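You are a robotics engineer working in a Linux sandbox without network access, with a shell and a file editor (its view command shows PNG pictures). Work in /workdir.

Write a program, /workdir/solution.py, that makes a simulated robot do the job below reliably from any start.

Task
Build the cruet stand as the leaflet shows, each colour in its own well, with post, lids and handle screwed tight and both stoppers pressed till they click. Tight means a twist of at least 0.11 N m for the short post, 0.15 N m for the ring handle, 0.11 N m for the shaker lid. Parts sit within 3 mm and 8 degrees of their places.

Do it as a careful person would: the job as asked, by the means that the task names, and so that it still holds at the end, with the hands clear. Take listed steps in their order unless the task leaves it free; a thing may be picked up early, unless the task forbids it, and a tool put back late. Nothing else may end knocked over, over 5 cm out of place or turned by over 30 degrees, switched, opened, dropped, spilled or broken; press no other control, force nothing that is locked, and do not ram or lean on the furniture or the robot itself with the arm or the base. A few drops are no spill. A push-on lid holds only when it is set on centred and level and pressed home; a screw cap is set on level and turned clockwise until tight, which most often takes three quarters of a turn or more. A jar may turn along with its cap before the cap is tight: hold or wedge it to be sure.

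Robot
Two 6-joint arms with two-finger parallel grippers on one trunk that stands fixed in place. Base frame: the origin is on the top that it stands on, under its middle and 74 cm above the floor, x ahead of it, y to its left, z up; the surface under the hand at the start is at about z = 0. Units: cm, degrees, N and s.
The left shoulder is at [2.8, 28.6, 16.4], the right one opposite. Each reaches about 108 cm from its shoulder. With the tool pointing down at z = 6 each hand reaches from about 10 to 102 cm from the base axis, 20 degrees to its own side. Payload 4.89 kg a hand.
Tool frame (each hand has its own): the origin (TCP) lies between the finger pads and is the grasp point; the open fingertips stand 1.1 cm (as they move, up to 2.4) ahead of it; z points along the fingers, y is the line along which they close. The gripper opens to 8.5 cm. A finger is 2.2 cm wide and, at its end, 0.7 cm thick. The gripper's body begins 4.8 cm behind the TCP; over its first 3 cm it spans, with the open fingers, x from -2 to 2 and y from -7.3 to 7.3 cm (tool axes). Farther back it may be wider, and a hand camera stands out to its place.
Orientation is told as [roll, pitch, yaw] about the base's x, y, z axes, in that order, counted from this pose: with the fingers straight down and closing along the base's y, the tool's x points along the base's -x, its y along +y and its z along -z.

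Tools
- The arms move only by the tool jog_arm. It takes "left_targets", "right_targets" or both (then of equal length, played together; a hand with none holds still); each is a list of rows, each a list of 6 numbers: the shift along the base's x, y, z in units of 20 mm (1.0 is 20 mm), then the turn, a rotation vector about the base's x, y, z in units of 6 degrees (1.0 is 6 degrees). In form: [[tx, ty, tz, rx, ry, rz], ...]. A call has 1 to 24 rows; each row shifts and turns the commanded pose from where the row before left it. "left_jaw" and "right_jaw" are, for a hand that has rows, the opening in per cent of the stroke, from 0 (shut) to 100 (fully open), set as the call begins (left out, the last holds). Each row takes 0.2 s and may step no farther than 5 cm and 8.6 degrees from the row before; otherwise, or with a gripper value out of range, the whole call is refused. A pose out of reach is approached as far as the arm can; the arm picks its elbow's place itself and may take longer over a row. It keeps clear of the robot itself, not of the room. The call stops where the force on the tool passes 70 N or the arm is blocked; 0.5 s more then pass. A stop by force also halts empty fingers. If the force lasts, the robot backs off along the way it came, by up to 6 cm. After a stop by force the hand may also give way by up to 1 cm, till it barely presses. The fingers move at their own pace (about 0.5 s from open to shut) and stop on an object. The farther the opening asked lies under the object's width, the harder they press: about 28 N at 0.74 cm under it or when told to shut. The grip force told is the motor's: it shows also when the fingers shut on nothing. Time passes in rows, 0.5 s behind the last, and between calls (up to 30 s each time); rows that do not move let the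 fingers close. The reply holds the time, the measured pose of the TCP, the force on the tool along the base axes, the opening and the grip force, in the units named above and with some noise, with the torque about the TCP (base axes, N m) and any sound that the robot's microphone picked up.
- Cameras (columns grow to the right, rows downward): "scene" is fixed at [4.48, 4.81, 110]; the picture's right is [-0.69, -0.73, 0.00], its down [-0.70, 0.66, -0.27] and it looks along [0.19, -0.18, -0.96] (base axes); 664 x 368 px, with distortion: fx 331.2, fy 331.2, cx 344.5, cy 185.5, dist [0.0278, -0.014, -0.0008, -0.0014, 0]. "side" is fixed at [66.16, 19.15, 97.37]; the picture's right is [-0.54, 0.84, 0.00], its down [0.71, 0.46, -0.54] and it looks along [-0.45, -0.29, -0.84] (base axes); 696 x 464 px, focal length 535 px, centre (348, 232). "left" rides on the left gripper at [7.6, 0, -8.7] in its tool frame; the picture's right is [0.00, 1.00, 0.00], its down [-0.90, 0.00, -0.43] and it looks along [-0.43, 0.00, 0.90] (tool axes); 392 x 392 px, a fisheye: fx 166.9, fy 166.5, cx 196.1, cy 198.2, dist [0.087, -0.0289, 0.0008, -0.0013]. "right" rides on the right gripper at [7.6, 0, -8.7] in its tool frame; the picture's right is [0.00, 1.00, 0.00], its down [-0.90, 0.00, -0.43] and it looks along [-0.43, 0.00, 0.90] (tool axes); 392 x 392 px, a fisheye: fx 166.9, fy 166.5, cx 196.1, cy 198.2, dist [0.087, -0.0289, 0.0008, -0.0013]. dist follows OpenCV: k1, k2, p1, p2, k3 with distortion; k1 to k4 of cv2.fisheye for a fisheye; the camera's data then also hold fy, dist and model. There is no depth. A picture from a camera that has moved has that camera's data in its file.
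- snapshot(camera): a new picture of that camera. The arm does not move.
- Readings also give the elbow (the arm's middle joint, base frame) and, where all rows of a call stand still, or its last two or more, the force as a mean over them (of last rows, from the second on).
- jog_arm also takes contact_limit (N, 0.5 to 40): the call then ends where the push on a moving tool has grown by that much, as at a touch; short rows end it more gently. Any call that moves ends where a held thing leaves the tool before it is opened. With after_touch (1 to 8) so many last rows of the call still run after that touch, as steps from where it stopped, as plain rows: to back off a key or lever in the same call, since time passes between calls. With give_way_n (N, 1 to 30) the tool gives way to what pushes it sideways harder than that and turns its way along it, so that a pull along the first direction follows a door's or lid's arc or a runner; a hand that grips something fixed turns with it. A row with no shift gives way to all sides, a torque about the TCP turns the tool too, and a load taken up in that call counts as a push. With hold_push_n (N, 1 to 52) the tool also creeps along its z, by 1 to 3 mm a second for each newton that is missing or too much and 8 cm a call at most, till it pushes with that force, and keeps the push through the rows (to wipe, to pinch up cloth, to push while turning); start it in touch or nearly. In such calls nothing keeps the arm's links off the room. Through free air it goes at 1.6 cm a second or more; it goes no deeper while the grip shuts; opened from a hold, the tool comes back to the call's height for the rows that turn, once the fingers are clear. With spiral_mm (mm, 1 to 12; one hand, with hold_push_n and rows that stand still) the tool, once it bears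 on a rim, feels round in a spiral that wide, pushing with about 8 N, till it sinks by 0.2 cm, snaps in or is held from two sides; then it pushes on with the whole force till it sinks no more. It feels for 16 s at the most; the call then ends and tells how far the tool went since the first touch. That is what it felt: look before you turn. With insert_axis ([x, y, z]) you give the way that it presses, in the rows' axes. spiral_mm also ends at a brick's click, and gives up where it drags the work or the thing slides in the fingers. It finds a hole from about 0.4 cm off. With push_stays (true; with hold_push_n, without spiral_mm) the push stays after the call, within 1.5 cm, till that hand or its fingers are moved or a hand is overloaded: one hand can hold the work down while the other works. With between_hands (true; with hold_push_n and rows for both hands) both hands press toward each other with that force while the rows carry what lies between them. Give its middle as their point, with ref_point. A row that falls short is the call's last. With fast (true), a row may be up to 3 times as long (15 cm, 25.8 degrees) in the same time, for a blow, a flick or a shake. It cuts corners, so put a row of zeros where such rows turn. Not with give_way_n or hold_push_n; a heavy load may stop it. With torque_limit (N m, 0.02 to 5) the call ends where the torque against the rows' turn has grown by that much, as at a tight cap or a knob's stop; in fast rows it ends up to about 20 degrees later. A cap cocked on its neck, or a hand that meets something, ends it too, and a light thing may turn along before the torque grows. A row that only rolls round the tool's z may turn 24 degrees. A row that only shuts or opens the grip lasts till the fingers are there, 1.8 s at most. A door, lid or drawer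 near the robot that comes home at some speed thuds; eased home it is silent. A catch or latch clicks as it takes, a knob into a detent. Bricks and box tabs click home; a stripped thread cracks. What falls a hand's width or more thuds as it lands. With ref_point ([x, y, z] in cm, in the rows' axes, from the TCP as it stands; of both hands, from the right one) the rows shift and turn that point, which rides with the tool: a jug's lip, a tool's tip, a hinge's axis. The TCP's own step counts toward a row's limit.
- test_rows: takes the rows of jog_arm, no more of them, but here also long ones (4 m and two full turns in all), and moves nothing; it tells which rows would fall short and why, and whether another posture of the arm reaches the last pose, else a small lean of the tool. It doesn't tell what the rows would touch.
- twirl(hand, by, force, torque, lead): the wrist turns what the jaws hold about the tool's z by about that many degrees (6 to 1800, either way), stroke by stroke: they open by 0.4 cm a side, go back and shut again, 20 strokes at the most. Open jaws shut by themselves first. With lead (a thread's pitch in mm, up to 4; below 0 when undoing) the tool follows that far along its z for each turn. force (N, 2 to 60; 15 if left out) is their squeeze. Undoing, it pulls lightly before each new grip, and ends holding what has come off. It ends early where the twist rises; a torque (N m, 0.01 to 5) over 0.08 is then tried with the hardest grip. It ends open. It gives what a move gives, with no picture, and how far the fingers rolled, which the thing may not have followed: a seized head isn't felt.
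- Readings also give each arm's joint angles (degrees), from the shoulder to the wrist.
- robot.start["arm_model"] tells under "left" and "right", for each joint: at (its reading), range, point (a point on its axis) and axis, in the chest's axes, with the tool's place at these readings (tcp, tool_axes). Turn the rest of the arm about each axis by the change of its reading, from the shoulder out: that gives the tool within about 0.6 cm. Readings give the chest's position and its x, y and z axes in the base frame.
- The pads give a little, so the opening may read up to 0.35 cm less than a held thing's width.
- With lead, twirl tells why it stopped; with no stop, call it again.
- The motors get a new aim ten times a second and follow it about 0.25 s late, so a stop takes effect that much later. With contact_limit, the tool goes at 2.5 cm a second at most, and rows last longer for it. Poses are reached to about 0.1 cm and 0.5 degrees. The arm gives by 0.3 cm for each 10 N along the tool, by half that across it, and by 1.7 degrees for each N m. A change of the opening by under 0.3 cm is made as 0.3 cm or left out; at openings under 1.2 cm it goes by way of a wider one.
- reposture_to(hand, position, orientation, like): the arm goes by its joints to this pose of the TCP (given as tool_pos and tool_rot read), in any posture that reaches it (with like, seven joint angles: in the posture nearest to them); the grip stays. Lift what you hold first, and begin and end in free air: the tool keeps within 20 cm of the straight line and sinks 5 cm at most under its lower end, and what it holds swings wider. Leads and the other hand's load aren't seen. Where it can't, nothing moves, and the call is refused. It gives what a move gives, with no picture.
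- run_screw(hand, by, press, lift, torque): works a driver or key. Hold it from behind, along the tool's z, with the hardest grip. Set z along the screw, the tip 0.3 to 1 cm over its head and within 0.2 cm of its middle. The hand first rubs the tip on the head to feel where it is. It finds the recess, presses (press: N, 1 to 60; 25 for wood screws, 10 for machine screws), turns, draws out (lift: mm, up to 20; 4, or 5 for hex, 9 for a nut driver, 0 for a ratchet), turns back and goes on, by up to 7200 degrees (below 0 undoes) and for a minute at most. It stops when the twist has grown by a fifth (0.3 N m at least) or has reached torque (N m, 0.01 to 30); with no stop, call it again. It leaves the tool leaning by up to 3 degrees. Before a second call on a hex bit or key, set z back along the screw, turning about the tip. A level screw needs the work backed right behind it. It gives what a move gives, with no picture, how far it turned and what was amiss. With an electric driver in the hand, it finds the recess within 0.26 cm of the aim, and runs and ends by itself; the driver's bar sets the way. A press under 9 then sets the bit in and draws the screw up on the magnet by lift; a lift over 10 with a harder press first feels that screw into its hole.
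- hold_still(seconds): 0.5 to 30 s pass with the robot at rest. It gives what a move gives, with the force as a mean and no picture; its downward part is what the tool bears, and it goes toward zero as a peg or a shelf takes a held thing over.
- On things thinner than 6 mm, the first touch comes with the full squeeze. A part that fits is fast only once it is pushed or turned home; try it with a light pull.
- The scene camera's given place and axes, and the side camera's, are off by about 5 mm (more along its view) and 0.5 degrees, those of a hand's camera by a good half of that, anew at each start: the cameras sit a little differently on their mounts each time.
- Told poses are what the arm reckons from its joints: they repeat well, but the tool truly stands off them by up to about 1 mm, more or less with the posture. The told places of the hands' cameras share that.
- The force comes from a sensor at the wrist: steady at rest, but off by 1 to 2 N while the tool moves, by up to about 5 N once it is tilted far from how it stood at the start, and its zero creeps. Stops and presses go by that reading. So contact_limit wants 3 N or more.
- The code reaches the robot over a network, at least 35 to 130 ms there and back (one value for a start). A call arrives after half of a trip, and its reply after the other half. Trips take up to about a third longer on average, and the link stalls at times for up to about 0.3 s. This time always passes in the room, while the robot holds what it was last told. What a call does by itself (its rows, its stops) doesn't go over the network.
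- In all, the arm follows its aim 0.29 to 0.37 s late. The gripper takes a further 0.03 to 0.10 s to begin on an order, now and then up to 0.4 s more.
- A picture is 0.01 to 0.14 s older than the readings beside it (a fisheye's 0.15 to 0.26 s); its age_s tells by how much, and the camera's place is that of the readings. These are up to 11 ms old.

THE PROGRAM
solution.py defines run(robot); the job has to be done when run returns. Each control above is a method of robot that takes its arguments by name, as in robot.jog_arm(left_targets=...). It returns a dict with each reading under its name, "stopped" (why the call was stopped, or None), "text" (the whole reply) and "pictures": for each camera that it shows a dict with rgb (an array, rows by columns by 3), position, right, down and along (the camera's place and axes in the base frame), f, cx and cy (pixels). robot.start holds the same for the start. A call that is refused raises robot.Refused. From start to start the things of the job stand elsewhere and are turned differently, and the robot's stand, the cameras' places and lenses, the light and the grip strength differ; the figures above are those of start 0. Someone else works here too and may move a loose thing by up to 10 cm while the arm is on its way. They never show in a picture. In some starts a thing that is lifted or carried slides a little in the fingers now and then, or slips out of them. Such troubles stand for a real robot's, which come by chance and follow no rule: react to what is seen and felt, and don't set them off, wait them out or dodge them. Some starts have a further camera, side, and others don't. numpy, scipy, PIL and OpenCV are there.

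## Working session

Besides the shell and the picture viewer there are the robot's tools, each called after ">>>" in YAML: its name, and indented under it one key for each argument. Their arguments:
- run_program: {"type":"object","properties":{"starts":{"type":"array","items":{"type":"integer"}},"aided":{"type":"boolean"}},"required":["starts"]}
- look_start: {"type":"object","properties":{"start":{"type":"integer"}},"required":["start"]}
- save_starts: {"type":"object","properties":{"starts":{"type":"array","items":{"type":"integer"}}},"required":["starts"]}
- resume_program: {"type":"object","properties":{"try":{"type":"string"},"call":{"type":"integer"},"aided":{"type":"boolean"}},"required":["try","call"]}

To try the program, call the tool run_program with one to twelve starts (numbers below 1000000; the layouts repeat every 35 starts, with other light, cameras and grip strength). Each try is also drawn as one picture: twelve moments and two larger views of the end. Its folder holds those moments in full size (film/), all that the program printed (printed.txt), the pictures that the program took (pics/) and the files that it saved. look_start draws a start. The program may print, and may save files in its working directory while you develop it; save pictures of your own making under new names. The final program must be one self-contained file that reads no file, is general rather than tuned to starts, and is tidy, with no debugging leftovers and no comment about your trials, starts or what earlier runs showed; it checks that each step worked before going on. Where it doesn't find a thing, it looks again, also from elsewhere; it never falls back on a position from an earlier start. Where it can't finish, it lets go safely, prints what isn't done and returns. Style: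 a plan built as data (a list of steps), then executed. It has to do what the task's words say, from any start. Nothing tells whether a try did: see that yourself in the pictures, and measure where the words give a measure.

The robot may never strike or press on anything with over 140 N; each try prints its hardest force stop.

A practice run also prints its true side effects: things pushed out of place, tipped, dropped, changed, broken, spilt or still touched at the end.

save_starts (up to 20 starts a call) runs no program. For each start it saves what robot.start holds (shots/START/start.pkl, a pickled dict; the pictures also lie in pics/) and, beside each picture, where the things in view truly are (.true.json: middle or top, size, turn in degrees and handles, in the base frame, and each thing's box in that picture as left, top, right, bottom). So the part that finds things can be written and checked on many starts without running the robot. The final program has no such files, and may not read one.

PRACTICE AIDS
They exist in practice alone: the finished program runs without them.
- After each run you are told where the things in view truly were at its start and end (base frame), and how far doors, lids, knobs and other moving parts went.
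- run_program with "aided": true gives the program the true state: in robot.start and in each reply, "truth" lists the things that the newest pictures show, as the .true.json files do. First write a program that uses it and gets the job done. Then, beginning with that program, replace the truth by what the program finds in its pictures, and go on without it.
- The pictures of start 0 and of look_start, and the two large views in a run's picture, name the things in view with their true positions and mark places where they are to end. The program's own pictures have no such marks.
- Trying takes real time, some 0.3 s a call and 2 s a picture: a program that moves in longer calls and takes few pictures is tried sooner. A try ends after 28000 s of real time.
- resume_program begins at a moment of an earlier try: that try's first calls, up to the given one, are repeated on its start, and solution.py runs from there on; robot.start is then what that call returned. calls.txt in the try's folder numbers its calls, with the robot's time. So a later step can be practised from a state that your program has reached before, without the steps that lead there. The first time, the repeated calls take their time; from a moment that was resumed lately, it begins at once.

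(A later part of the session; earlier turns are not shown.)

```bash
cd /workdir && cat src/50_arm.py src/60_cell.py
```

```text
# ----------------------------------------------------------------------------- moving an arm

LINK_GAP = 2.6          # kept between the arm's links and the things
PARKED = [np.array([psi, -25, 85, 60, 90, 0.0]) for psi in (-35, -70, 0, 70)]


class Trouble(Exception):
    """Something did not work; the step may be tried again."""


class Blocked(Trouble):
    """An arm did not get where it was sent."""


def lowest(balls):
    return (balls[..., 2] - balls[..., 3]).min(-1)


def ball_gap(a, b):
    d = np.linalg.norm(a[..., :, None, :3] - b[..., None, :, :3], axis=-1)
    return (d - a[..., :, None, 3] - b[..., None, :, 3]).min((-1, -2))


def leg(a, b):
    return np.linspace(a, b, 2 + int(np.abs(a - b).max() / 2))


class Arm:
    def __init__(self, cell, side):
        start = cell.robot.start
        self.cell, self.side, self.other = cell, side, None
        self.kin = Kinematics(start['arm_model'][side], np.array(start['chest position']))
        self.load = None        # the thing in the fingers
        self.hold = None        # its pose in the tool frame
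        self.span = 0.0         # its width between the pads
        self.read(start)
        self.aim = self.pose    # what the arm was last told; rows count from there

    def read(self, reply):
        def value(key):
            return np.array(reply[f'{self.side}_{key}'])

        self.pose = Pose(value('tool_pos'), Rotation.from_euler('xyz', value('tool_rot'), degrees=True).as_matrix() @ DOWN)
        self.q = np.delete(value('joint angles'), 2)
        self.width, self.force, self.torque = float(value('width')), value('wrist_force'), value('wrist_torque')

    @property
    def load_pose(self):
        return self.pose @ self.hold

    def tool_for(self, load_pose):
        return load_pose @ self.hold.inverse()

    def slid(self, depth):
        """Takes note that the load hangs this much lower than was thought."""
        self.hold = self.pose.inverse() @ self.load_pose.shifted(-UP * depth)

    # -- plain moves

    def rows(self, poses):
        steps = [a.step_to(b) for a, b in zip([self.aim] + poses, poses)]
        return {f'{self.side}_targets': [[*map(float, d / 2), *map(float, w / 6)] for d, w in steps]}

    def jog(self, poses, opening=None, **options):
        """Plays a row for each pose. True if a limit among the options ended them."""
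        if opening is not None:
            options[f'{self.side}_jaw'] = float(np.clip(100 * opening / STROKE, 0, 100))
        while poses:
            way, poses = [self.aim] + poses[:24], poses[24:]
            reply = self.cell.call('jog_arm', **self.rows(way[1:]), **options)
            why = reply['stopped'] or 'out of reach' * ('out of reach' in reply['text'])
            self.aim = self.pose if why or 'contact_limit' in options else way[-1]
            if 'lies on the row' in reply['text']:
                passed = [pose for a, b in zip(way, way[1:]) for pose in a.line_to(b, 0.04, 0.5)]
                self.aim = min(passed, key=self.pose.distance)
            parted = 'left the tool' in why
            if self.load and (parted or self.width < self.span / 2):
                part, part.last = self.load, self.load_pose.p
                self.load = self.hold = None
                self.cell.fallen.add(part.kind)
                raise Trouble(f'the {part.name} has slipped out of the fingers')
            if 'asked' in why:
                return True
            if parted:
                ahead, *rest = way[min(1 + np.argmin([self.pose.distance(x) for x in way]), len(way) - 1):]
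                poses = self.pose.line_to(ahead, 3.0, 7.0) + rest + poses
            elif why:
                raise Blocked(f'the {self.side} arm stopped: {why}')
        return False

    def go(self, goal, pace=3.0, rest=0, **options):
        return self.jog(self.aim.line_to(goal, pace, 7.0) + [goal] * rest, **options)

    def shift(self, d, pace=3.0, rest=0, **options):
        return self.go(self.aim.shifted(d), pace, rest, **options)

    def touch(self, depth, force=4.5, pace=0.2):
        return self.shift(-UP * depth, pace, contact_limit=force)

    def approach(self, goal):
        if self.go(goal, 0.8, contact_limit=6):
            raise Trouble(f'the {self.side} hand met something on its way')

    def descend(self, goal):
        """Goes over the goal, then straight down to it, heeding any touch on the way."""
        over = Pose(at_height(goal.p, max(goal.p[2], self.aim.p[2])), goal.R)
        if self.aim.distance(over) > 0.3:
            self.go(over, rest=1)
        self.approach(goal)

    def roll(self, deg, pace=22.0, sink=0.0, **options):
        """Turns about the tool's z (clockwise from above), sinking along it meanwhile."""
        z, shares = self.aim.R[:, 2], np.linspace(0, 1, 1 + int(np.ceil(abs(deg) / pace)))[1:]
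        return self.jog([self.aim.turned(z, deg * t).shifted(z * sink * t) for t in shares], **options)

    def grip(self, opening):
        self.jog([self.aim] * 2, opening)

    def rest(self):
        self.jog([self.aim] * 2)

    def settle(self, goal):
        """Goes to a pose, and shifts for what the tool's slight lean there does to the load's lower end."""
        self.go(goal, rest=2)
        lean = np.cross(np.radians(self.pose.step_to(goal)[1]), self.load_pose.p - self.pose.p)
        if np.linalg.norm(lean) > 0.03:
            self.shift(lean, rest=1)

    # -- looking ahead

    def outline(self, q):
        p, R, links = self.kin.chain(np.atleast_2d(q))
        return np.concatenate([links, carried(np.r_[palm_balls(STROKE / 2), FINGERS], p, R)], 1)

    def gaps(self, q, opening, beside=None, spare=(), cruising=False):
        """Kinds of gap x sets of joint angles: the cm that are free beyond what is safe.

        `beside` is the other arm's posture. The fingers may touch the things in `spare`.
        """
        gaps = np.tile((self.kin.slack(q) - 3) / 4, (14, 1))
        ok = gaps[0] > -0.5
        if not ok.any():
            return gaps
        p, R, links = self.kin.chain(q[ok])
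        fingers, palm = carried(finger_balls(opening), p, R), carried(palm_balls(opening), p, R)
        beside = self.other.q if beside is None else beside
        solids, other = self.cell.solids(), self.other.outline(beside if beside.ndim == 1 else beside[ok])
        if cruising and self.load:
            palm = np.concatenate([palm, carried(self.load.balls(self.hold), p, R)], 1)
        hand = np.concatenate([fingers[:, ::6], palm], 1)
        outer = np.concatenate([links[:, 15:], hand], 1)
        gaps[1:12, ok] = [clearance(fingers, self.cell.solids(spare)) - 0.1, clearance(palm, solids) - 0.4,
                          clearance(links, solids) - LINK_GAP, lowest(palm) - 0.4, lowest(links[:, 28:]) - 2.0,
                          clearance(outer, self.cell.pedestals) - 1.9, clearance(fingers, self.cell.pedestals) - 3.65,
                          ball_gap(links[:, 28:], links[:, :11]) - 2.2,
                          np.minimum(ball_gap(links[:, 11:], other), ball_gap(hand, other[:, :-len(FINGERS)])) - 3.1,
                          ball_gap(hand, links[:, :11]) - 2.7, ball_gap(palm, links[:, 15:23]) - 1.0]
        if cruising:
            gaps[12:, ok] = [lowest(hand) - self.cell.cruise + 1.0, clearance(hand, solids) - 1.2]
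        return gaps

    def room(self, q, opening, start=None, **options):
        """The least gap for each set of joint angles; a gap that is too small at `start` is forgiven near there."""
        gaps = self.gaps(q, opening, **options)
        if start is not None:
            nearness = ramp(-np.abs(q - start).max(1), -40, -15)
            gaps += np.clip(0.2 - self.gaps(start[None], opening, **options), 0, 3.5) * np.nan_to_num(nearness)
        return gaps.min(0)

    def room_to_lift(self, q, part, beside):
        """The gap between the arms' upper links and a part that is lifted straight up."""
        column = np.concatenate([part.balls(part.pose.shifted(UP * h)) for h in range(0, 21, 4)])
        return np.minimum(ball_gap(self.kin.chain(q)[2][:, :11], column), ball_gap(self.other.outline(beside), column))

    def joints(self, poses):
        return self.kin.joints(np.array([x.p for x in poses]), np.array([x.R for x in poses]))

    def rate(self, ways, opening, **options):
        """The least room along each of several equally long lists of poses, and their joint angles."""
        q = self.joints([pose for way in ways for pose in way])
        room = self.room(q, opening, **options).reshape(len(ways), -1).min(1)
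        q = q.reshape(len(ways), -1, 6)
        room[np.abs(np.diff(q, axis=1)).max((1, 2), initial=0) > 100] = -99
        return room, q

    def lifted(self, pose, floor, opening):
        """The pose, raised if need be till hand and load are above `floor`."""
        balls = np.concatenate([finger_balls(opening), palm_balls(opening)] + ([self.load.balls(self.hold)] if self.load else []))
        return pose.shifted(UP * max(0.0, floor - (pose(balls[:, :3])[:, 2] - balls[:, 3]).min()))

    def rise(self, extra=0.0):
        self.go(self.lifted(Pose(at_height(self.aim.p, self.pose.p[2]), self.aim.R), self.cell.cruise + extra, self.width))

    def safe(self, q, opening, start):
        return all(self.room(some, opening, start, cruising=True).min() > -0.1 for some in (q[::8], q))

    def low_crossings(self, start, end, opening):
        """Yields safe ways for a load from one posture to another, on which it would not fall far, nor into the stand."""
        for corners in self.cell.detours(*self.kin.chain(np.array([start, end]))[0]):
            along, middle = lengths(corners), (start + end) / 2
            shares = np.linspace(0, 1, 3 + int(max(along[-1], np.abs(start - end).max() / 2)))
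            places = interpolated(shares * along[-1], along, corners)
            for via in (middle, np.r_[middle[:3], middle[1] + middle[2], 90, middle[5]]):
                axes = self.kin.chain(interpolated(shares, [0, 0.5, 1], np.array([start, via, end])))[1]
                q = self.joints([self.lifted(Pose(p, R), self.cell.cruise, opening) for p, R in zip(places, axes)])
                if np.abs(np.diff(q, axis=0)).max() < 12 and self.safe(q, opening, start):
                    yield [q]

    def plain_crossings(self, start, end, opening):
        """Yields safe ways through the air from one posture to another, as lists of legs."""
        middle = (start + end) / 2
        for via in (middle, np.r_[middle[0], 5, 70, 75, 90, middle[5]], np.r_[middle[0], PARKED[0][1:5], middle[5]]):
            q = np.concatenate([leg(start, via), leg(via, end)[1:]])
            if self.safe(q, opening, start):
                yield [q]

    def winding_crossings(self, start, end, opening):
        def safe(a, b):
            return self.safe(leg(a, b), opening, start)

        def length(*stops):
            return lengths(np.array([start, *stops, end]) * [3, 3, 2, 1, 1, 0.5])[-1]

        low, high = np.minimum(start, end) - [30, 35, 40, 40, 30, 20], np.maximum(start, end) + [30, 15, 20, 30, 30, 20]
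        vias = np.random.default_rng(0).uniform(low, high, (300, 6))
        vias = sorted(vias[self.room(vias, opening, cruising=True) > 1.5], key=length)[:50]
        pairs = itertools.product([v for v in vias if safe(start, v)], [v for v in vias if safe(v, end)])
        for a, b in sorted(pairs, key=lambda pair: length(*pair))[:30]:
            if safe(a, b):
                yield [leg(start, a), leg(a, b), leg(b, end)]

    def route(self, goal, opening, then=()):
        """Legs of joint angles to the goal: up, across and down. None if no safe way is found."""
        things, refusals = self.cell.things.values(), 0
        tries = [(self.low_crossings, cm) for cm in (0, 4, 9) if self.load]
        tries += [(self.plain_crossings, cm) for cm in (0, 4, 10, 18, 28)] + [(self.winding_crossings, cm) for cm in (0, 6)]
        for crossings, extra in tries:
            a, b = (self.lifted(x, self.cell.cruise + extra, opening) for x in (self.pose, goal))
            up, down = self.joints([self.pose] + self.pose.line_to(a, 2, 5)), self.joints([b] + b.line_to(goal, 2, 5))
            if self.room(np.concatenate([up, down]), min(opening, self.width), self.q, spare=things).min() > -0.3:
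                for across in itertools.islice(crossings(up[-1], down[0], opening), 2):
                    if self.accepted(np.concatenate(across + [down[-1:]]), then):
                        return [up, *across, down]
                    refusals += 1
            if refusals > 7:
                break
        return None

    def poses(self, q):
        return [Pose(p, R) for p, R in zip(*self.kin.chain(q)[:2])]

    def accepted(self, q, then):
        """Asks the controller whether it would follow these joint angles and then the given poses."""
        picks = np.unique(np.linspace(0, len(q) - 2, 22 - len(then)).round().astype(int))
        poses = self.poses(q[[*picks, -1]]) + list(then)
        try:
            return 'short' not in self.cell.robot.test_rows(**self.rows(poses))['text']
        except self.cell.robot.Refused:
            return False

    def follow(self, legs, goal, opening):
        """Drives along legs of joint angles, easing in and out of each."""
        poses = []
        for q in legs:
            fine = self.poses(q)
            cost = [max(np.linalg.norm(d) / 4.4, np.linalg.norm(w) / 7.6)
                    for d, w in (a.step_to(b) for a, b in zip(fine, fine[1:]))]
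            along = np.concatenate([[0], np.cumsum(cost)])
            if along[-1] > 0.01:
                n = int(np.ceil(along[-1] + 1.2))
                pace = np.minimum(1.0, 0.4 + 0.6 * np.minimum(np.arange(n), np.arange(n)[::-1]))
                marks = np.cumsum(pace) / pace.sum() * along[-1]
                poses += self.poses(interpolated(marks, along, q))
        try:
            self.jog(poses + [goal] * 2, opening)
        except Blocked:
            passed = [self.pose] + poses[:np.argmin([self.pose.distance(x) for x in poses])][::-1]
            self.jog([x for a, b in zip(passed, passed[1:]) for x in a.line_to(b, 4.0, 7.0)])
            raise

    def travel(self, goal, opening=None, then=()):
        """Goes to the goal by a safe way; False, with nothing moved, if there is none."""
        legs = self.route(goal, self.width if opening is None else opening, then)
        if legs is None:
            return False
        self.follow(legs, goal, opening)
        return True

    def assume(self, posture):
        return np.abs(self.q - posture)[:5].max() <= 3 or self.travel(self.poses(posture[None])[0])

    def give_way(self):
        """Parks as far from the other arm as it can."""
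        other = self.other.outline(self.other.q)
        return any(map(self.assume, sorted(self.cell.parkings(self), key=lambda q: -ball_gap(self.outline(q), other)[0])))

    def park(self, posture):
        if not (self.assume(posture) or self.other.give_way() and self.assume(posture)):
            raise Trouble(f'the {self.side} arm finds no way out')
# ----------------------------------------------------------------------------- the robot in its room

class Cell:
    """The two arms and what is known about the things round them."""

    def __init__(self, robot):
        self.robot = robot
        self.things = {name: Thing(name) for name in KINDS}
        self.foot, self.plate = self.things['foot'], self.things['plate']
        self.foot.fitted = True
        self.arms = [Arm(self, 'left'), Arm(self, 'right')]
        self.arms[0].other, self.arms[1].other = self.arms[::-1]
        self.pedestals = [rod(at_height(a.kin.base, 0), a.kin.base + UP * 6, 7.0) for a in self.arms]
        self.outline = None     # of the table
        self.wall = max(66.0, max(a.pose.p[0] for a in self.arms) + 9)
        self.cruise = 13.5      # hands and loads travel above the tallest part
        self.fallen = set()     # kinds of part that may now rest in any way
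        self.heard = ''
        self.whim = 0.0         # how much chance has to say in a choice, so that a failure is not repeated
        self.dice = np.random.default_rng(0)

    def call(self, name, **arguments):
        try:
            reply = getattr(self.robot, name)(**arguments)
        except self.robot.Refused as refusal:
            raise Trouble(f'refused: {refusal}') from refusal
        for arm in self.arms:
            arm.read(reply)
        self.heard += reply['text']
        return reply

    @property
    def stand(self):
        return [thing for thing in self.things.values() if thing.fitted]

    @property
    def deck(self):
        """The uppermost board of the stand."""
        return self.plate if self.plate.fitted else self.foot

    @property
    def missing(self):
        return [t for t in self.things.values() if t.pose is None and all(arm.load is not t for arm in self.arms)]

    def move_stand(self, old, new):
        """Takes note that the piece of the stand that was thought to be at `old` is at `new`."""
        change = new @ old.inverse()
        for thing in self.stand:
            thing.pose = change @ thing.pose

    def solids(self, without=()):
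        solids = TRUNK + [box([self.wall, self.wall + 10], [-150, 150], [0, 150])]
        if self.things['leaflet'].pose is None:
            solids.append(box([44, self.wall], [-45, 45], [0, 27]))
        return solids + [s for thing in self.things.values() if thing not in without for s in thing.solids()]

    def from_shoulders(self, points):
        return np.min([np.linalg.norm((points - arm.kin.base)[..., :2], axis=-1) for arm in self.arms], 0)

    def free_spots(self, part, radius, count=8):
        """Bare places on the table near the stand, with room for the fingers all round."""
        spots = plane([36, 0], 50, 2.0, 0).reshape(-1, 3)
        spots = spots[(inside(self.outline, spots) > radius + 5) & (self.from_shoulders(spots) > 25)]
        gap = clearance(beads(spots, spots + UP * 16, radius, 5), self.solids([part]))
        cost = 12 * np.maximum(0, 6.5 - gap) + 4 * np.maximum(0, 28 - self.from_shoulders(spots))
        cost += 3 * np.maximum(0, 24 - np.linalg.norm(spots, axis=1)) + 0.2 * np.abs(spots[:, 1])
        cost += 0.3 * np.linalg.norm(spots - self.foot.pose.p, axis=1)
        chosen = []
        for i in np.argsort(cost):
            if gap[i] > 2.5 and len(chosen) < count and all(np.linalg.norm(spots[i] - c) > 7 for c in chosen):
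                chosen.append(spots[i])
        return chosen

    def detours(self, start, end):
        """Ways, as arrays of their corners, that cross the stand only from its nearest edge; then the straight one."""
        frame, half = self.foot.pose, np.array([LENGTH / 2 + 4, WIDTH / 2 + 4])

        def gate(place):
            local = frame.inverse()(place)
            k = np.argmin(half - np.abs(local[:2]))
            local[k] = np.copysign(max(half[k], abs(local[k])), local[k])
            return local

        def passes(way):
            return not (np.abs(np.linspace(way[:-1], way[1:], 30)[..., :2]) < half - 1.5).all(-1).any()

        a, b = gate(start), gate(end)
        corners = [np.r_[half * side, (a[2] + b[2]) / 2] for side in itertools.product((-1, 1), repeat=2)]
        ways = [np.array([a, *via, b]) for n in range(3) for via in itertools.permutations(corners, n)]
        ways = sorted(filter(passes, ways), key=lambda way: lengths(way)[-1])[:4]
        central = np.linalg.norm((end - frame.p)[:2]) < 2
        return [np.array([start, *frame(way), end]) for way in ways if not central] + [np.array([start, end])]

    def parkings(self, arm):
        """Postures out of the way that this arm can swing to, the one it is in first."""
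        def swings_to(posture):
            q = np.linspace(np.r_[arm.q[0], posture[1:]], posture, 25)
            gaps = clearance(arm.kin.chain(q)[2][:, :6], self.solids())
            return gaps.min() >= min(LINK_GAP, gaps[0])

        postures = [p for p in PARKED if swings_to(p)] or [np.r_[arm.q[0], PARKED[0][1:]]]
        return sorted(postures, key=lambda p: np.abs(arm.q - p)[:5].max() > 3)

    def choices(self, ways, opening, spare=(), arms=None, bonus=0.0, lifts=None):
        """Yields (arm, the other arm's posture, index) for the safe ones among lists of tool poses, best first."""
        found = []
        for rank in range(len(PARKED)):
            for arm in arms or self.arms:
                for beside in self.parkings(arm.other)[rank:rank + 1]:
                    room, q = arm.rate(ways, opening, beside=beside, spare=spare)
                    if lifts and room.max() > 0:
                        room[room > 0] = np.minimum(room[room > 0], arm.room_to_lift(q[room > 0, -1], lifts, beside) / 4)
                    score = np.minimum(room, 1.0) + bonus - 0.3 * rank - 0.002 * np.abs(q[:, :, 5]).max(1)
                    score -= 0.004 * np.abs(q[:, 0, 2] - 110) + 0.15 * (np.abs(arm.other.q - beside)[:5].max() > 3)
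                    score -= self.whim * (self.dice.random(len(score)) + self.dice.random())
                    found += [(score[i], arm, beside, i) for i in np.nonzero(room > 0)[0]]
            found.sort(key=lambda c: -c[0])
            while found and (found[0][0] > 0.1 or rank == len(PARKED) - 1):
                yield found.pop(0)[1:]
```

```bash
cd /workdir && cat src/70_eyes.py
```

```text
# ----------------------------------------------------------------------------- looking

LOOKOUTS = ((26, 52), (50, 38), (44, 10), (22, 10), (6, 20))
LARGE = ('leaflet', 'foot', 'block', 'plate', 'vinegar', 'oil')


class Eyes:
    """Finds the things with the hands' cameras and keeps the cell's knowledge of them true."""

    def __init__(self, cell):
        self.cell, self.things = cell, cell.things
        self.mounts = {arm: Pose([0, 0, 0]) for arm in cell.arms}
        self.calibrated = set()
        self.stand_moved = False

    # -- taking pictures

    def shoot(self, arm, hide_load=True):
        arm.rest()
        picture = self.cell.robot.snapshot(camera=arm.side)['pictures'][arm.side]
        balls, solids = [], TRUNK + self.cell.pedestals
        for each in self.cell.arms:
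            own = each is arm
            hand = np.concatenate([finger_balls(each.width), palm_balls(each.width)[:-4 if own else None]])
            balls.append(np.c_[each.pose(hand[:, :3]), hand[:, 3] + 0.15])
            balls.append(each.kin.chain(each.q[None])[2][0, :-8 if own else None] + [0, 0, 0, 0.6])
            if each.load and hide_load:
                solids = solids + [s.moved(each.load_pose) for s in each.load.kind.solids]
        view = View(picture, self.mounts[arm], np.concatenate(balls), solids)
        view.arm = arm
        if self.cell.outline is not None and hide_load:
            view.keep_to(self.cell.outline)
        return view

    def look_from(self, arm, eye):
        """A list with the view down from this place, or an empty one if the arm can't get there."""
        tilts = (0,) if arm.load else (25, 10)
        poses = [Pose(eye - R @ CAMERA, R) for R in (tool_axes(yaw, tilt) for tilt in tilts for yaw in YAWS)]
        room, q = arm.rate([[pose] for pose in poses], arm.width, cruising=True)
        cost = np.abs(q[:, 0] - arm.q).sum(1) + 80 * (np.arange(len(poses)) // len(YAWS))
        for i in [i for i in np.argsort(cost) if room[i] > 0.3][:3]:
            if arm.travel(poses[i]):
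                return [self.shoot(arm)]
        return []

    def first_views(self):
        """Views that need no swing of a shoulder, which could sweep over a part not yet seen."""
        views = []
        for arm in self.cell.arms:
            arm.shift(UP * max(1.0, 34 - arm.pose.p[2]))
        for arm in self.cell.arms:
            swing, mirror = arm.q[0], arm.kin.mirror
            for radius, tilt in ((42, 5), (20, 25)):
                place = arm.kin.base + (heading(swing) * radius + heading(swing + 90) * arm.kin.side) * mirror
                arm.travel(Pose(at_height(place, 33), tool_axes(swing * mirror[1], tilt)))
                views.append(self.shoot(arm))
        return views

    def views_of_table(self, shift=0.0):
        views = []
        for arm in self.cell.arms:
            arm.other.park(self.cell.parkings(arm.other)[0])
            for x, y in LOOKOUTS:
                views += self.look_from(arm, np.array([x + shift, (shift - y) * arm.kin.mirror[1], 41.0]))
        return views

    def views_round(self, place):
        views = []
        for arm in sorted(self.cell.arms, key=lambda a: np.linalg.norm(place - a.kin.base) + 30 * bool(a.load)):
            if len(views) < 2:
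                arm.other.park(self.cell.parkings(arm.other)[0])
                for angle in (60, 180, 300):
                    views += self.look_from(arm, at_height(place + heading(angle) * 9, 37))
        return views

    # -- finding things

    def masks(self, views, *shown):
        return [view.clear_of([t for t in self.things.values() if t not in shown]) for view in views]

    def ways_of(self, thing, deck=None):
        """How a thing may rest on the table, or on a deck."""
        ways = thing.kind.resting_ways(thing.kind in self.cell.fallen)
        if deck is None:
            return ways
        in_well = [Pose(UP * WELL_FLOOR)] * (thing.name in WELLS)
        return [way.shifted(UP * deck.solids()[0].skin(0)[:, 2].max()) for way in ways] + in_well

    def identify(self, views, things, centre=(35, 0), reach=70, deck=None):
        """Places these things anew; the one that explains the most of the pictures is placed first."""
        hope, fresh, beneath = {}, {}, [deck, self.cell.foot] if deck is self.cell.deck else [deck]
        for thing in things:
            thing.pose, hope[thing] = None, 1.3 * sum(s.area for s in thing.kind.solids)
        while hope:
            thing = max(hope, key=hope.get)
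            if thing not in fresh:
                masks, ways = self.masks(views, *beneath), self.ways_of(thing, deck)
                fresh[thing] = best_match(views, masks, guesses(views, masks, thing.kind, ways, centre, reach))
                hope[thing] = fresh[thing].gain if fresh[thing] else 0
                continue
            if hope.pop(thing) > 1 and fresh[thing].quality > 0.3:
                thing.pose, fresh = fresh[thing].pose, {}

    def match_again(self, views, thing, reach=1.2, swing=15):
        """Matches the thing, or the whole stand if it is the foot, near its recorded pose."""
        group = self.cell.stand if thing is self.cell.foot else [thing]
        solids = [s.moved(thing.pose.inverse()) for member in group for s in member.solids()]
        figure = Figure(Kind(solids) if len(group) > 1 else thing.kind, thing.pose)
        return best_match(views, self.masks(views, *group), [Match(figure, figure.middle, reach, 0, swing)])

    def survey(self):
        views = self.first_views()
        self.identify(views, [self.things[name] for name in LARGE])
        views += self.views_of_table()
        outline = table_outline(views)
        for view in views:
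            view.keep_to(outline)
        self.identify(views, self.things.values())
        if self.cell.foot.pose is None:
            raise Trouble('the foot is not in sight')
        self.cell.outline, self.cell.wall = outline, outline[:, 0].max()
        self.calibrate()
        for view in views:
            view.camera = view.told @ self.mounts[view.arm]
        self.identify(views, [t for t in self.things.values() if t is not self.cell.foot and t.kind is not LEAFLET])

    def loose(self):
        return [t for t in self.things.values() if t.pose is not None and not t.fitted and t.kind is not LEAFLET]

    def search(self):
        """Looks for what is missing: round where it was, over the whole table, and, if it fell, on other things."""
        if self.stand_moved:
            self.find_stand()
        for thing in self.cell.missing:
            if thing.pose is None and thing.last is not None:
                near = [t for t in self.cell.missing if t.last is not None and np.linalg.norm(t.last - thing.last) < 25]
                self.identify(self.views_round(thing.last), near, thing.last, 26)
        for shift in (0.0, 5.0):
            if any(thing.kind not in (LEAFLET, BLOCK) for thing in self.cell.missing):
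                self.identify(self.views_of_table(shift), self.cell.missing)
            for deck in (self.cell.deck, self.things['block']):
                fallen = [thing for thing in self.cell.missing if thing.kind in self.cell.fallen]
                if fallen and deck.pose is not None:
                    self.identify([view.over(deck) for view in self.views_round(deck.pose.p)], fallen, deck.pose.p, 11, deck)

    def review(self):
        """Places the stand and every loose thing anew."""
        self.find_stand()
        self.identify(self.views_of_table(), [t for t in self.loose() if not t.perched] + self.cell.missing)

    def lose(self, *things):
        for thing in things:
            if thing.fitted:
                self.stand_moved = True
            else:
                thing.last, thing.pose = thing.pose.p, None
        raise Trouble(f'no longer in its place: {", ".join(thing.name for thing in things)}')

    def doubt(self, view, part, match):
        """Gives up the plan for a part that this view shows to rest in another way than was thought."""
        rivals = [Match(Figure(part.kind, rest), part.middle, 2.5) for rest in self.ways_of(part)]
        rival = best_match([view], self.masks([view], part), rivals)
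        alike = rival.pose.R[:, 2] @ match.pose.R[:, 2] > 0.9
        if not alike and min(rival.seen, match.seen) > 0.85 and rival.quality > 0.5 and rival.gain > 1.2 * max(match.gain, 0) + 0.5:
            part.pose = rival.pose
            raise Trouble(f'the {part.name} does not rest as it seemed to')

    def check(self, arm, place, part=None, view=None):
        """Makes sure that the things round a place are still there. True if the part was among those seen."""
        view, gone, seen = view or self.shoot(arm), [], []
        for thing in [thing for thing in self.loose() if not thing.perched] + [self.cell.foot]:
            middle = thing.middle
            sight, top = view.camera.p - middle, max(t.top for t in (self.cell.stand if thing.fitted else [thing]))
            if np.linalg.norm((middle - place)[:2]) < 20 and sight[2] > 0.8 * np.hypot(*sight[:2]) and view.camera.p[2] > 1.3 * top + 2:
                match = self.match_again([view], thing)
                if thing is part and thing.kind.rolls:
                    self.doubt(view, thing, match)
                drift = np.linalg.norm(match.pose(UP * thing.kind.height / 2) - middle)
                if match.quality < -0.1 or drift > 1.5:
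                    gone += [thing] * bool(self.match_again([view], thing, 0, 0).seen > 0.5)
                elif match.quality > 0.25 and match.seen > (0.15 if thing is part else 0.6) and not thing.fitted:
                    thing.pose = match.pose
                    seen.append(thing)
        if gone:
            self.lose(*gone)
        return part in seen

    def look_over(self, arm, part):
        views = self.look_from(arm, at_height(part.middle, self.cell.cruise + 15))
        return any(self.check(arm, part.middle, part, view) for view in views)

    # -- measuring the stand

    def calibrate(self):
        """Finds how each camera sits on its hand, from views of the foot's edges with the wrist turned all round."""
        foot = self.cell.foot
        for arm in [arm for arm in self.cell.arms if arm not in self.calibrated]:
            arm.other.park(self.cell.parkings(arm.other)[0])
            swing, views = arm.joints([Pose(foot.pose.p + UP * 16, DOWN)])[0, 0], []
            for roll, offset in ((-135, [0, 4, 16]), (-45, [5, -4, 20]), (45, [0, -4, 20]), (135, [5, 4, 16])):
                R = tool_axes((np.nan_to_num(swing) - roll) * arm.kin.mirror[1])
                if arm.travel(Pose(foot.pose.p + R @ DOWN @ offset, R)):
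                    views.append(self.shoot(arm))
            if len(views) > 2:
                masks = self.masks(views, foot)
                fit = FOOT_RIM.fit(views, masks, foot.pose, (3, 3, 0, 0, 0, 9), self.mounts[arm], 1.3)
                if fit.close < 0.75 * fit.in_sight or fit.close < 40:
                    self.lose(foot)
                for view in views:
                    view.camera = view.told @ fit.mount
                foot.pose = max(fit.pose, fit.pose.turned(UP, 180), key=lambda p: well_contrast(views, masks, p))
                self.mounts[arm] = fit.mount
                self.calibrated.add(arm)
        if not self.calibrated:
            raise Trouble('no hand gets a close view of the foot')

    def fit_stand(self, views, ignore=0.0):
        """Corrects the stand's pose, if by more than `ignore`, by its upper edges. False if the views leave it open."""
        if not views:
            return False
        top = self.cell.deck
        fit = (PLATE_RIM if top.kind is PLATE else FOOT_RIM).fit(views, self.masks(views, self.cell.foot, top), top.pose)
        if not fit.agrees and fit.in_sight > 20:
            self.lose(self.cell.foot)
        firm = fit.agrees and fit.play < 0.075
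        if firm and fit.pose.distance(top.pose) > ignore:
            self.cell.move_stand(top.pose, fit.pose)
        return firm

    def measure_stand(self, arm, ignore=0.0):
        view = self.shoot(arm)
        firm = self.fit_stand([view], ignore)
        self.check(arm, self.cell.foot.pose.p, view=view)
        return firm

    def look_at_stand(self):
        """Measures the stand from straight above, with the nearer hand."""
        place = self.cell.foot.pose.p
        for arm in sorted(self.cell.arms, key=lambda a: np.linalg.norm(place - a.pose.p)):
            if self.fit_stand(self.look_from(arm, at_height(place, self.cell.cruise + 13))):
                return

    def find_stand(self):
        foot = self.cell.foot
        views = self.views_round(foot.pose.p)
        match = self.match_again(views, foot, 13, 50) if views else None
        if not match or match.quality < 0.4:
            raise Trouble('the stand is not in sight')
        self.cell.move_stand(foot.pose, match.pose)
        self.fit_stand(views)
        self.stand_moved = False

    def measure_plate(self, arm):
        """Corrects how the plate is turned in the fingers."""
        view = self.shoot(arm, hide_load=False)
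        fit = PLATE_RIM.fit([view], [view.free], arm.load_pose, slack=(0.1, 0.1, 0.1, 1, 1, 9))
        if fit.close < 40:
            raise Trouble('the plate does not hang as it was taken')
        arm.hold = arm.pose.inverse() @ arm.load_pose.turned(UP, wrap(fit.pose.yaw - arm.load_pose.yaw))
```

```bash
cd /workdir && cat src/80_skills.py
```

```text
# ----------------------------------------------------------------------------- handling the parts

HEIGHTS = (0, 2, 5, 9, 15)
BACK = Pose([0, 0, -7])     # a step back along the tool


def stack(pose, heights=HEIGHTS):
    return [pose.shifted(UP * h) for h in heights]


def ways_to(places, hold, sweep=0):
    """For each place, the tool poses that bring a held part down to it and then turn it clockwise by `sweep`."""
    tools = [place @ hold.inverse() for place in places]
    return [stack(tool, HEIGHTS[::-2]) + [tool.turned(UP, -a) for a in range(20, sweep + 21, 20) if sweep] for tool in tools]


class Handler:
    """Picks parts up, stands them upright and carries them."""

    def __init__(self, robot):
        self.cell = Cell(robot)
        self.things = self.cell.things
        self.eyes = Eyes(self.cell)
        self.block_moved = False

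    def reach(self, arm, beside, part, grip, opening, then=()):
        """Brings the open fingers round the part, looking on the way. False if the arm can't get there, or on to `then`."""
        arm.other.park(beside)
        sure = part.perched or (part.pose @ grip).R[2, 2] > -0.95 and self.eyes.look_over(arm, part)
        if not arm.travel(arm.lifted(part.pose @ grip, self.cell.cruise, opening), opening, [part.pose @ g for g in (grip, *then)]):
            return False
        for floor in (part.top + 1.2, part.top + 0.9):
            sure |= self.eyes.check(arm, part.pose.p, part)
            goal = part.pose @ grip
            if arm.rate([stack(goal)], opening, spare=[part])[0][0] < -0.15:
                raise Trouble(f'no room round the {part.name}')
            self.come_down(arm, part, grip, arm.lifted(goal, floor, opening))
        if not sure:
            self.eyes.lose(part)
        self.come_down(arm, part, grip, goal)
        if part.perched and part.way == 0 and arm.touch(0.8, force=3.5):
            arm.shift(UP * 0.15)
        return True

    def come_down(self, arm, part, grip, goal):
        """A plate that the fingers meet too early rests on other things; it is taken that much higher next time."""
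        try:
            arm.descend(goal)
        except Trouble:
            if part.kind is PLATE:
                part.pose = part.pose.shifted(UP * max(arm.pose.p[2] + 0.25 - (part.pose @ grip).p[2], 0.65))
            raise

    def close_on(self, arm, part, hold, width):
        arm.grip(0)
        if abs(arm.width - width) > 0.4:
            arm.grip(max(arm.width, width) + 0.7)
            self.eyes.lose(part)
        arm.load, arm.hold, arm.span, part.pose = part, hold, width, None

    def take_from_above(self, part, suits):
        """Grips an upright part twice, crosswise, which centres it. `suits(arm, hold)` vets the grip."""
        kind, opening = part.kind, part.kind.width + 1.3
        swings = [(yaw, quarter) for yaw in YAWS for quarter in (-90, 90)]
        ways = [stack(part.pose @ kind.top_grip(yaw + quarter))[::-1]
                + [part.pose @ kind.top_grip(yaw + quarter * k / 4) for k in (3, 2, 1)]
                + stack(part.pose @ kind.top_grip(yaw), HEIGHTS[::2]) for yaw, quarter in swings]
        for arm, beside, i in itertools.islice(self.cell.choices(ways, opening, [part], lifts=part), 60):
            yaw, quarter = swings[i]
            first, *then = (kind.top_grip(yaw + quarter * share) for share in (1, 0.5, 0))
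            if suits(arm, then[-1].inverse()) and self.reach(arm, beside, part, first, opening, then):
                arm.grip(0)
                centred = arm.pose.p
                arm.grip(opening - 0.3)
                arm.roll(quarter)
                across = (centred - arm.pose.p) @ arm.aim.R[:, 0]
                self.close_on(arm, part, Pose([across, 0, arm.pose.p[2]], arm.aim.R.T @ part.pose.R), kind.width)
                return arm
        return None

    def ranked(self, part, grips):
        """Yields (arm, the other arm's posture, grip) for the grips that there is room for, best first."""
        for opening, alike in itertools.groupby(sorted(grips, key=lambda g: (-g.play, g.width)), lambda g: g.opening):
            alike = list(alike)
            ways, costs = [stack(part.pose @ grip.pose) for grip in alike], np.array([grip.cost for grip in alike])
            choices = self.cell.choices(ways, opening, [part], bonus=costs.min() - costs, lifts=part if part.kind is not BLOCK else None)
            for arm, beside, i in itertools.islice(choices, 16):
                yield arm, beside, alike[i]

    def take(self, arm, beside, part, grip):
        if not self.reach(arm, beside, part, grip.pose, grip.opening):
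            return False
        self.close_on(arm, part, grip.hold, grip.width)
        return True

    def feel_way_up(self, part):
        """Dips a corner of the shut fingers into the upper end of a standing part, to tell whether that is its mouth."""
        kind, pokes = part.kind, []
        part.pose = Pose(at_height(part.middle, 0))
        for yaw, tilt in itertools.product(YAWS, (30, -30)):
            R = tool_axes(yaw, tilt)
            corner = UP * (kind.height + 0.5) + heading(yaw) * 0.32 * np.sign(tilt)
            pokes.append(Grip(Pose(corner - R @ [-1.1 * np.sign(tilt), 0, fingertip(0)], R), 0, 0, cost=0.5 * (tilt < 0)))
        for arm, beside, poke in self.ranked(part, pokes):
            if self.reach(arm, beside, part, poke.pose, 0):
                if arm.touch(1.1, force=4, pace=0.1) == (kind.mouth > 0):
                    part.pose = part.pose @ kind.on_head
                arm.shift(UP * 2, pace=0.5)
                arm.rise()
                return True
        return False

    def resting_poses(self, part, upright):
        """Poses on free spots; lying ones only where a slanted hand can come to stand the part up."""
        balls = part.balls()
        if upright:
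            radius = (np.hypot(balls[:, 0], balls[:, 1]) + balls[:, 3]).max()
            return [Pose(spot, turn(UP, yaw)) for spot in self.cell.free_spots(part, radius) for yaw in YAWS[::2]]
        kind, half = part.kind, (balls[:, 2] + balls[:, 3]).max() / 2
        poses = [on_side(at_height(spot - heading(yaw) * half, kind.axis_height), yaw)
                 for spot in self.cell.free_spots(part, half) for yaw in YAWS[::2]]
        grip = kind.slanted_grip(90, 50 if kind.stands else 90, 0.3, False)
        ways = [stack(pose @ grip, HEIGHTS[::2]) for pose in poses]
        room = np.max([arm.rate(ways, kind.width + 1.3, beside=PARKED[0], spare=[part])[0] for arm in self.cell.arms], 0)
        return [pose for pose, r in zip(poses, room) if r > 0.3] or poses

    def move_aside(self, part):
        """Takes the part by any grip that fits and puts it on a free spot, upright if it can. False if none fits."""
        every = part.kind.grips(part.way)
        for upright, grips in ((True, [g for g in every if g.erects]), (False, every * (part.way < 1))):
            places = self.resting_poses(part, upright) if grips else []
            for arm, beside, grip in self.ranked(part, grips if places else []):
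                room, _ = arm.rate(ways_to(places, grip.hold), grip.width + 1.3, beside=beside, spare=[part])
                if room.max() > 0.1 and self.take(arm, beside, part, grip):
                    self.put_down(arm, places)
                    return True
        return False

    def slide_block(self, place):
        """Slides the parts block a little way from a place right beside it, once only. False if it can't."""
        block = self.things['block']
        if block.pose is None or self.block_moved or block.solids()[0].distance(place) > 4:
            return False
        solid, half = block.solids()[0], BLOCK.solids[0].half
        nearest = solid.pose(np.clip(solid.pose.inverse()(place), -half, half))
        ways = [2.5 * heading(bearing(nearest - place) + angle) for angle in (0, 35, -35)]
        ways = [d for d in ways if min(s.distance(solid.skin(0) + d).min() for s in self.cell.solids([block]) + self.cell.pedestals) > 0.1]
        grips = [Grip(Pose([x, 0, BLOCK.tips + fingertip(2 * half[1])], tool_axes(yaw)), 2 * half[1], cost=0.05 * abs(x))
                 for x in range(-6, 7, 2) for yaw in (0, 180)]
        for arm, beside, grip in self.ranked(block, grips * bool(ways)):
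            there = block.pose.shifted(ways[0]) @ grip.pose
            if arm.rate([stack(there)], grip.opening, beside=beside, spare=[block])[0][0] > 0 and self.take(arm, beside, block, grip):
                self.block_moved = True
                arm.shift(ways[0], 0.4, contact_limit=8)
                block.pose, arm.load = arm.load_pose, None
                arm.grip(grip.opening)
                arm.rise()
                return True
        return False

    def clear_round(self, place, but=None):
        """Moves away the loose part that stands most in the way of a hand at this place."""
        def nearness(thing):
            return min(solid.distance(place + UP * 4) for solid in thing.solids())

        others = sorted((t for t in self.eyes.loose() if t is not but and t.kind is not BLOCK), key=nearness)
        if not any(self.move_aside(thing) for thing in others if nearness(thing) < 16):
            raise Trouble('there is no room for the hand')

    def carry(self, arm, places, sweep=0):
        """Carries the load to where it hangs over the best of the places; returns that place."""
        part, opening = arm.load, arm.span + 1.0
        arm.rise()
        ways = ways_to(places, arm.hold, sweep)
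        bonus = np.array([-0.004 * np.linalg.norm(place.p - places[0].p) for place in places])
        for _, beside, i in itertools.islice(self.cell.choices(ways, opening, arms=[arm], bonus=bonus), 12):
            arm.other.park(beside)
            tool = arm.tool_for(places[i])
            if arm.travel(arm.lifted(tool.shifted(UP * 3), self.cell.cruise, arm.width), then=[tool]):
                return places[i]
        raise Trouble(f'no way to carry the {part.name}')

    def put_down(self, arm, places):
        part = arm.load
        place = self.carry(arm, places)
        self.eyes.check(arm, place.p)
        arm.descend(arm.tool_for(place).shifted(UP * 4.0))
        if not arm.touch(6.0, force=3.5):
            raise Trouble(f'the {part.name} did not meet the table')
        part.pose, arm.load = place, None
        arm.grip(arm.span + 1.3)
        arm.shift(-arm.pose.R[:, 2] * 2.5, pace=1.2)
        arm.rise()
        self.eyes.check(arm, place.p, part)

    def set_down(self, arm):
        """Frees a hand of its load, in whatever way that can be brought to the table."""
        part = arm.load
        if part.kind is HANDLE and abs(arm.hold.R[2, 2]) > 0.95:
            arm = self.hand_over(arm, back=True)
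        for upright in (True, False)[not part.kind.stands:]:
            places = self.resting_poses(part, upright)
            if places and next(self.cell.choices(ways_to(places, arm.hold), arm.span + 1.0, arms=[arm]), None):
                return self.put_down(arm, places)
        raise Trouble(f'no place for the {part.name}')

    def fetch(self, part, places, sweep=0):
        """Ends with the part hanging centred in a hand that can bring it to one of the places."""
        def suits(arm, hold):
            ways = ways_to(places, hold, sweep)
            return next(self.cell.choices(ways, part.kind.width + 1.0, [part], [arm]), None) is not None

        take = self.take_handle if part.kind is HANDLE else self.take_from_above
        for _ in range(9):
            if part.kind.mouth and part.way == 0:
                self.cell.fallen.add(part.kind)
            doubtful = part.kind.mouth and part.kind in self.cell.fallen
            ready = not part.perched and (not doubtful or part.way and self.feel_way_up(part))
            if not any(suits(arm, part.kind.top_grip(yaw).inverse()) for arm in self.cell.arms for yaw in YAWS[::len(places)]):
                self.clear_round(places[0].p)
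            elif ready and (part.way == 1 or part.kind is HANDLE) and (arm := take(part, suits)):
                return arm
            elif not self.move_aside(part) and not self.slide_block(part.middle):
                self.clear_round(part.middle, but=part)
        raise Trouble(f'could not get hold of the {part.name}')

    def meetings(self, arm, grip):
        """Poses of this hand on the shaft of the upright handle and of the other on its ring, in the air; best first."""
        held = [Pose([x, y, self.cell.cruise + 2], turn(UP, yaw)) for x in (24, 32, 40) for y in (-20, -8, 8, 20) for yaw in YAWS]
        room, q = arm.rate([[h @ grip, h @ grip @ BACK] for h in held], 4.0, beside=PARKED[0], cruising=True)
        options = [(i, held[i] @ HANDLE.top_grip(yaw)) for i in np.nonzero(room > 0.3)[0] for yaw in (0, 180)]
        if not options:
            return []
        beside = np.concatenate([q[i, [0, 0, 1]] for i, _ in options])
        other, _ = arm.other.rate([[ring @ BACK, ring, ring] for _, ring in options], 2.6, beside=beside)
        score = [min(room[i], r, 2.0) + 0.08 * min(np.linalg.norm((ring.p - self.cell.foot.pose.p)[:2]), 18)
                 - self.cell.whim * self.cell.dice.random() for (i, ring), r in zip(options, other)]
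        return [(held[options[k][0]] @ grip, options[k][1]) for k in np.argsort(score)[::-1] if other[k] > 0][:8]

    def hand_over(self, giver, back=False):
        """The other hand takes the handle from above by its ring, or takes it back by its shaft."""
        part, taker, opening = giver.load, giver.other, 4.0 if back else 2.6
        grip = HANDLE.slanted_grip(90, 90, 0.6, False) if back else giver.hold.inverse()
        giver.rise()
        for meeting in self.meetings(taker if back else giver, grip):
            here, there = meeting[::-1] if back else meeting
            if not giver.travel(here):
                continue
            giver.settle(here)
            if taker.travel(there @ BACK, opening, then=[there]):
                taker.approach(there)
                hold = Pose(taker.pose.inverse()(giver.load_pose.p) * [1, 0, 1], (there.inverse() @ giver.aim @ giver.hold).R)
                taker.grip(0)
                if abs(taker.width - HANDLE.width) > 0.3:
                    taker.grip(opening)
                    raise Trouble('the fingers did not find the handle')
                taker.load, taker.hold, taker.span = part, grip.inverse() if back else hold, HANDLE.width
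                giver.load = giver.hold = None
                giver.grip(2.6)
                with suppress(Blocked):
                    giver.go(giver.aim @ BACK)
                return taker
        raise Trouble('the hands find no place to meet')

    def take_handle(self, part, suits):
        """One hand lifts the lying handle, the other takes it over. One that stands is simply taken by its ring."""
        takers = [arm for arm in self.cell.arms if suits(arm, HANDLE.top_grip(0).inverse())]
        if part.way:
            choices = self.ranked(part, HANDLE.grips(1))
            return next((arm for arm, beside, grip in choices if arm in takers and self.take(arm, beside, part, grip)), None)
        grips = [grip for grip in HANDLE.grips(0) if grip.pose([0, 0, 2.4])[2] < HANDLE.top]
        for arm, beside, grip in self.ranked(part, grips):
            if arm.other in takers and self.meetings(arm, grip.pose) and self.take(arm, beside, part, grip):
                return self.hand_over(arm)
        return None
```

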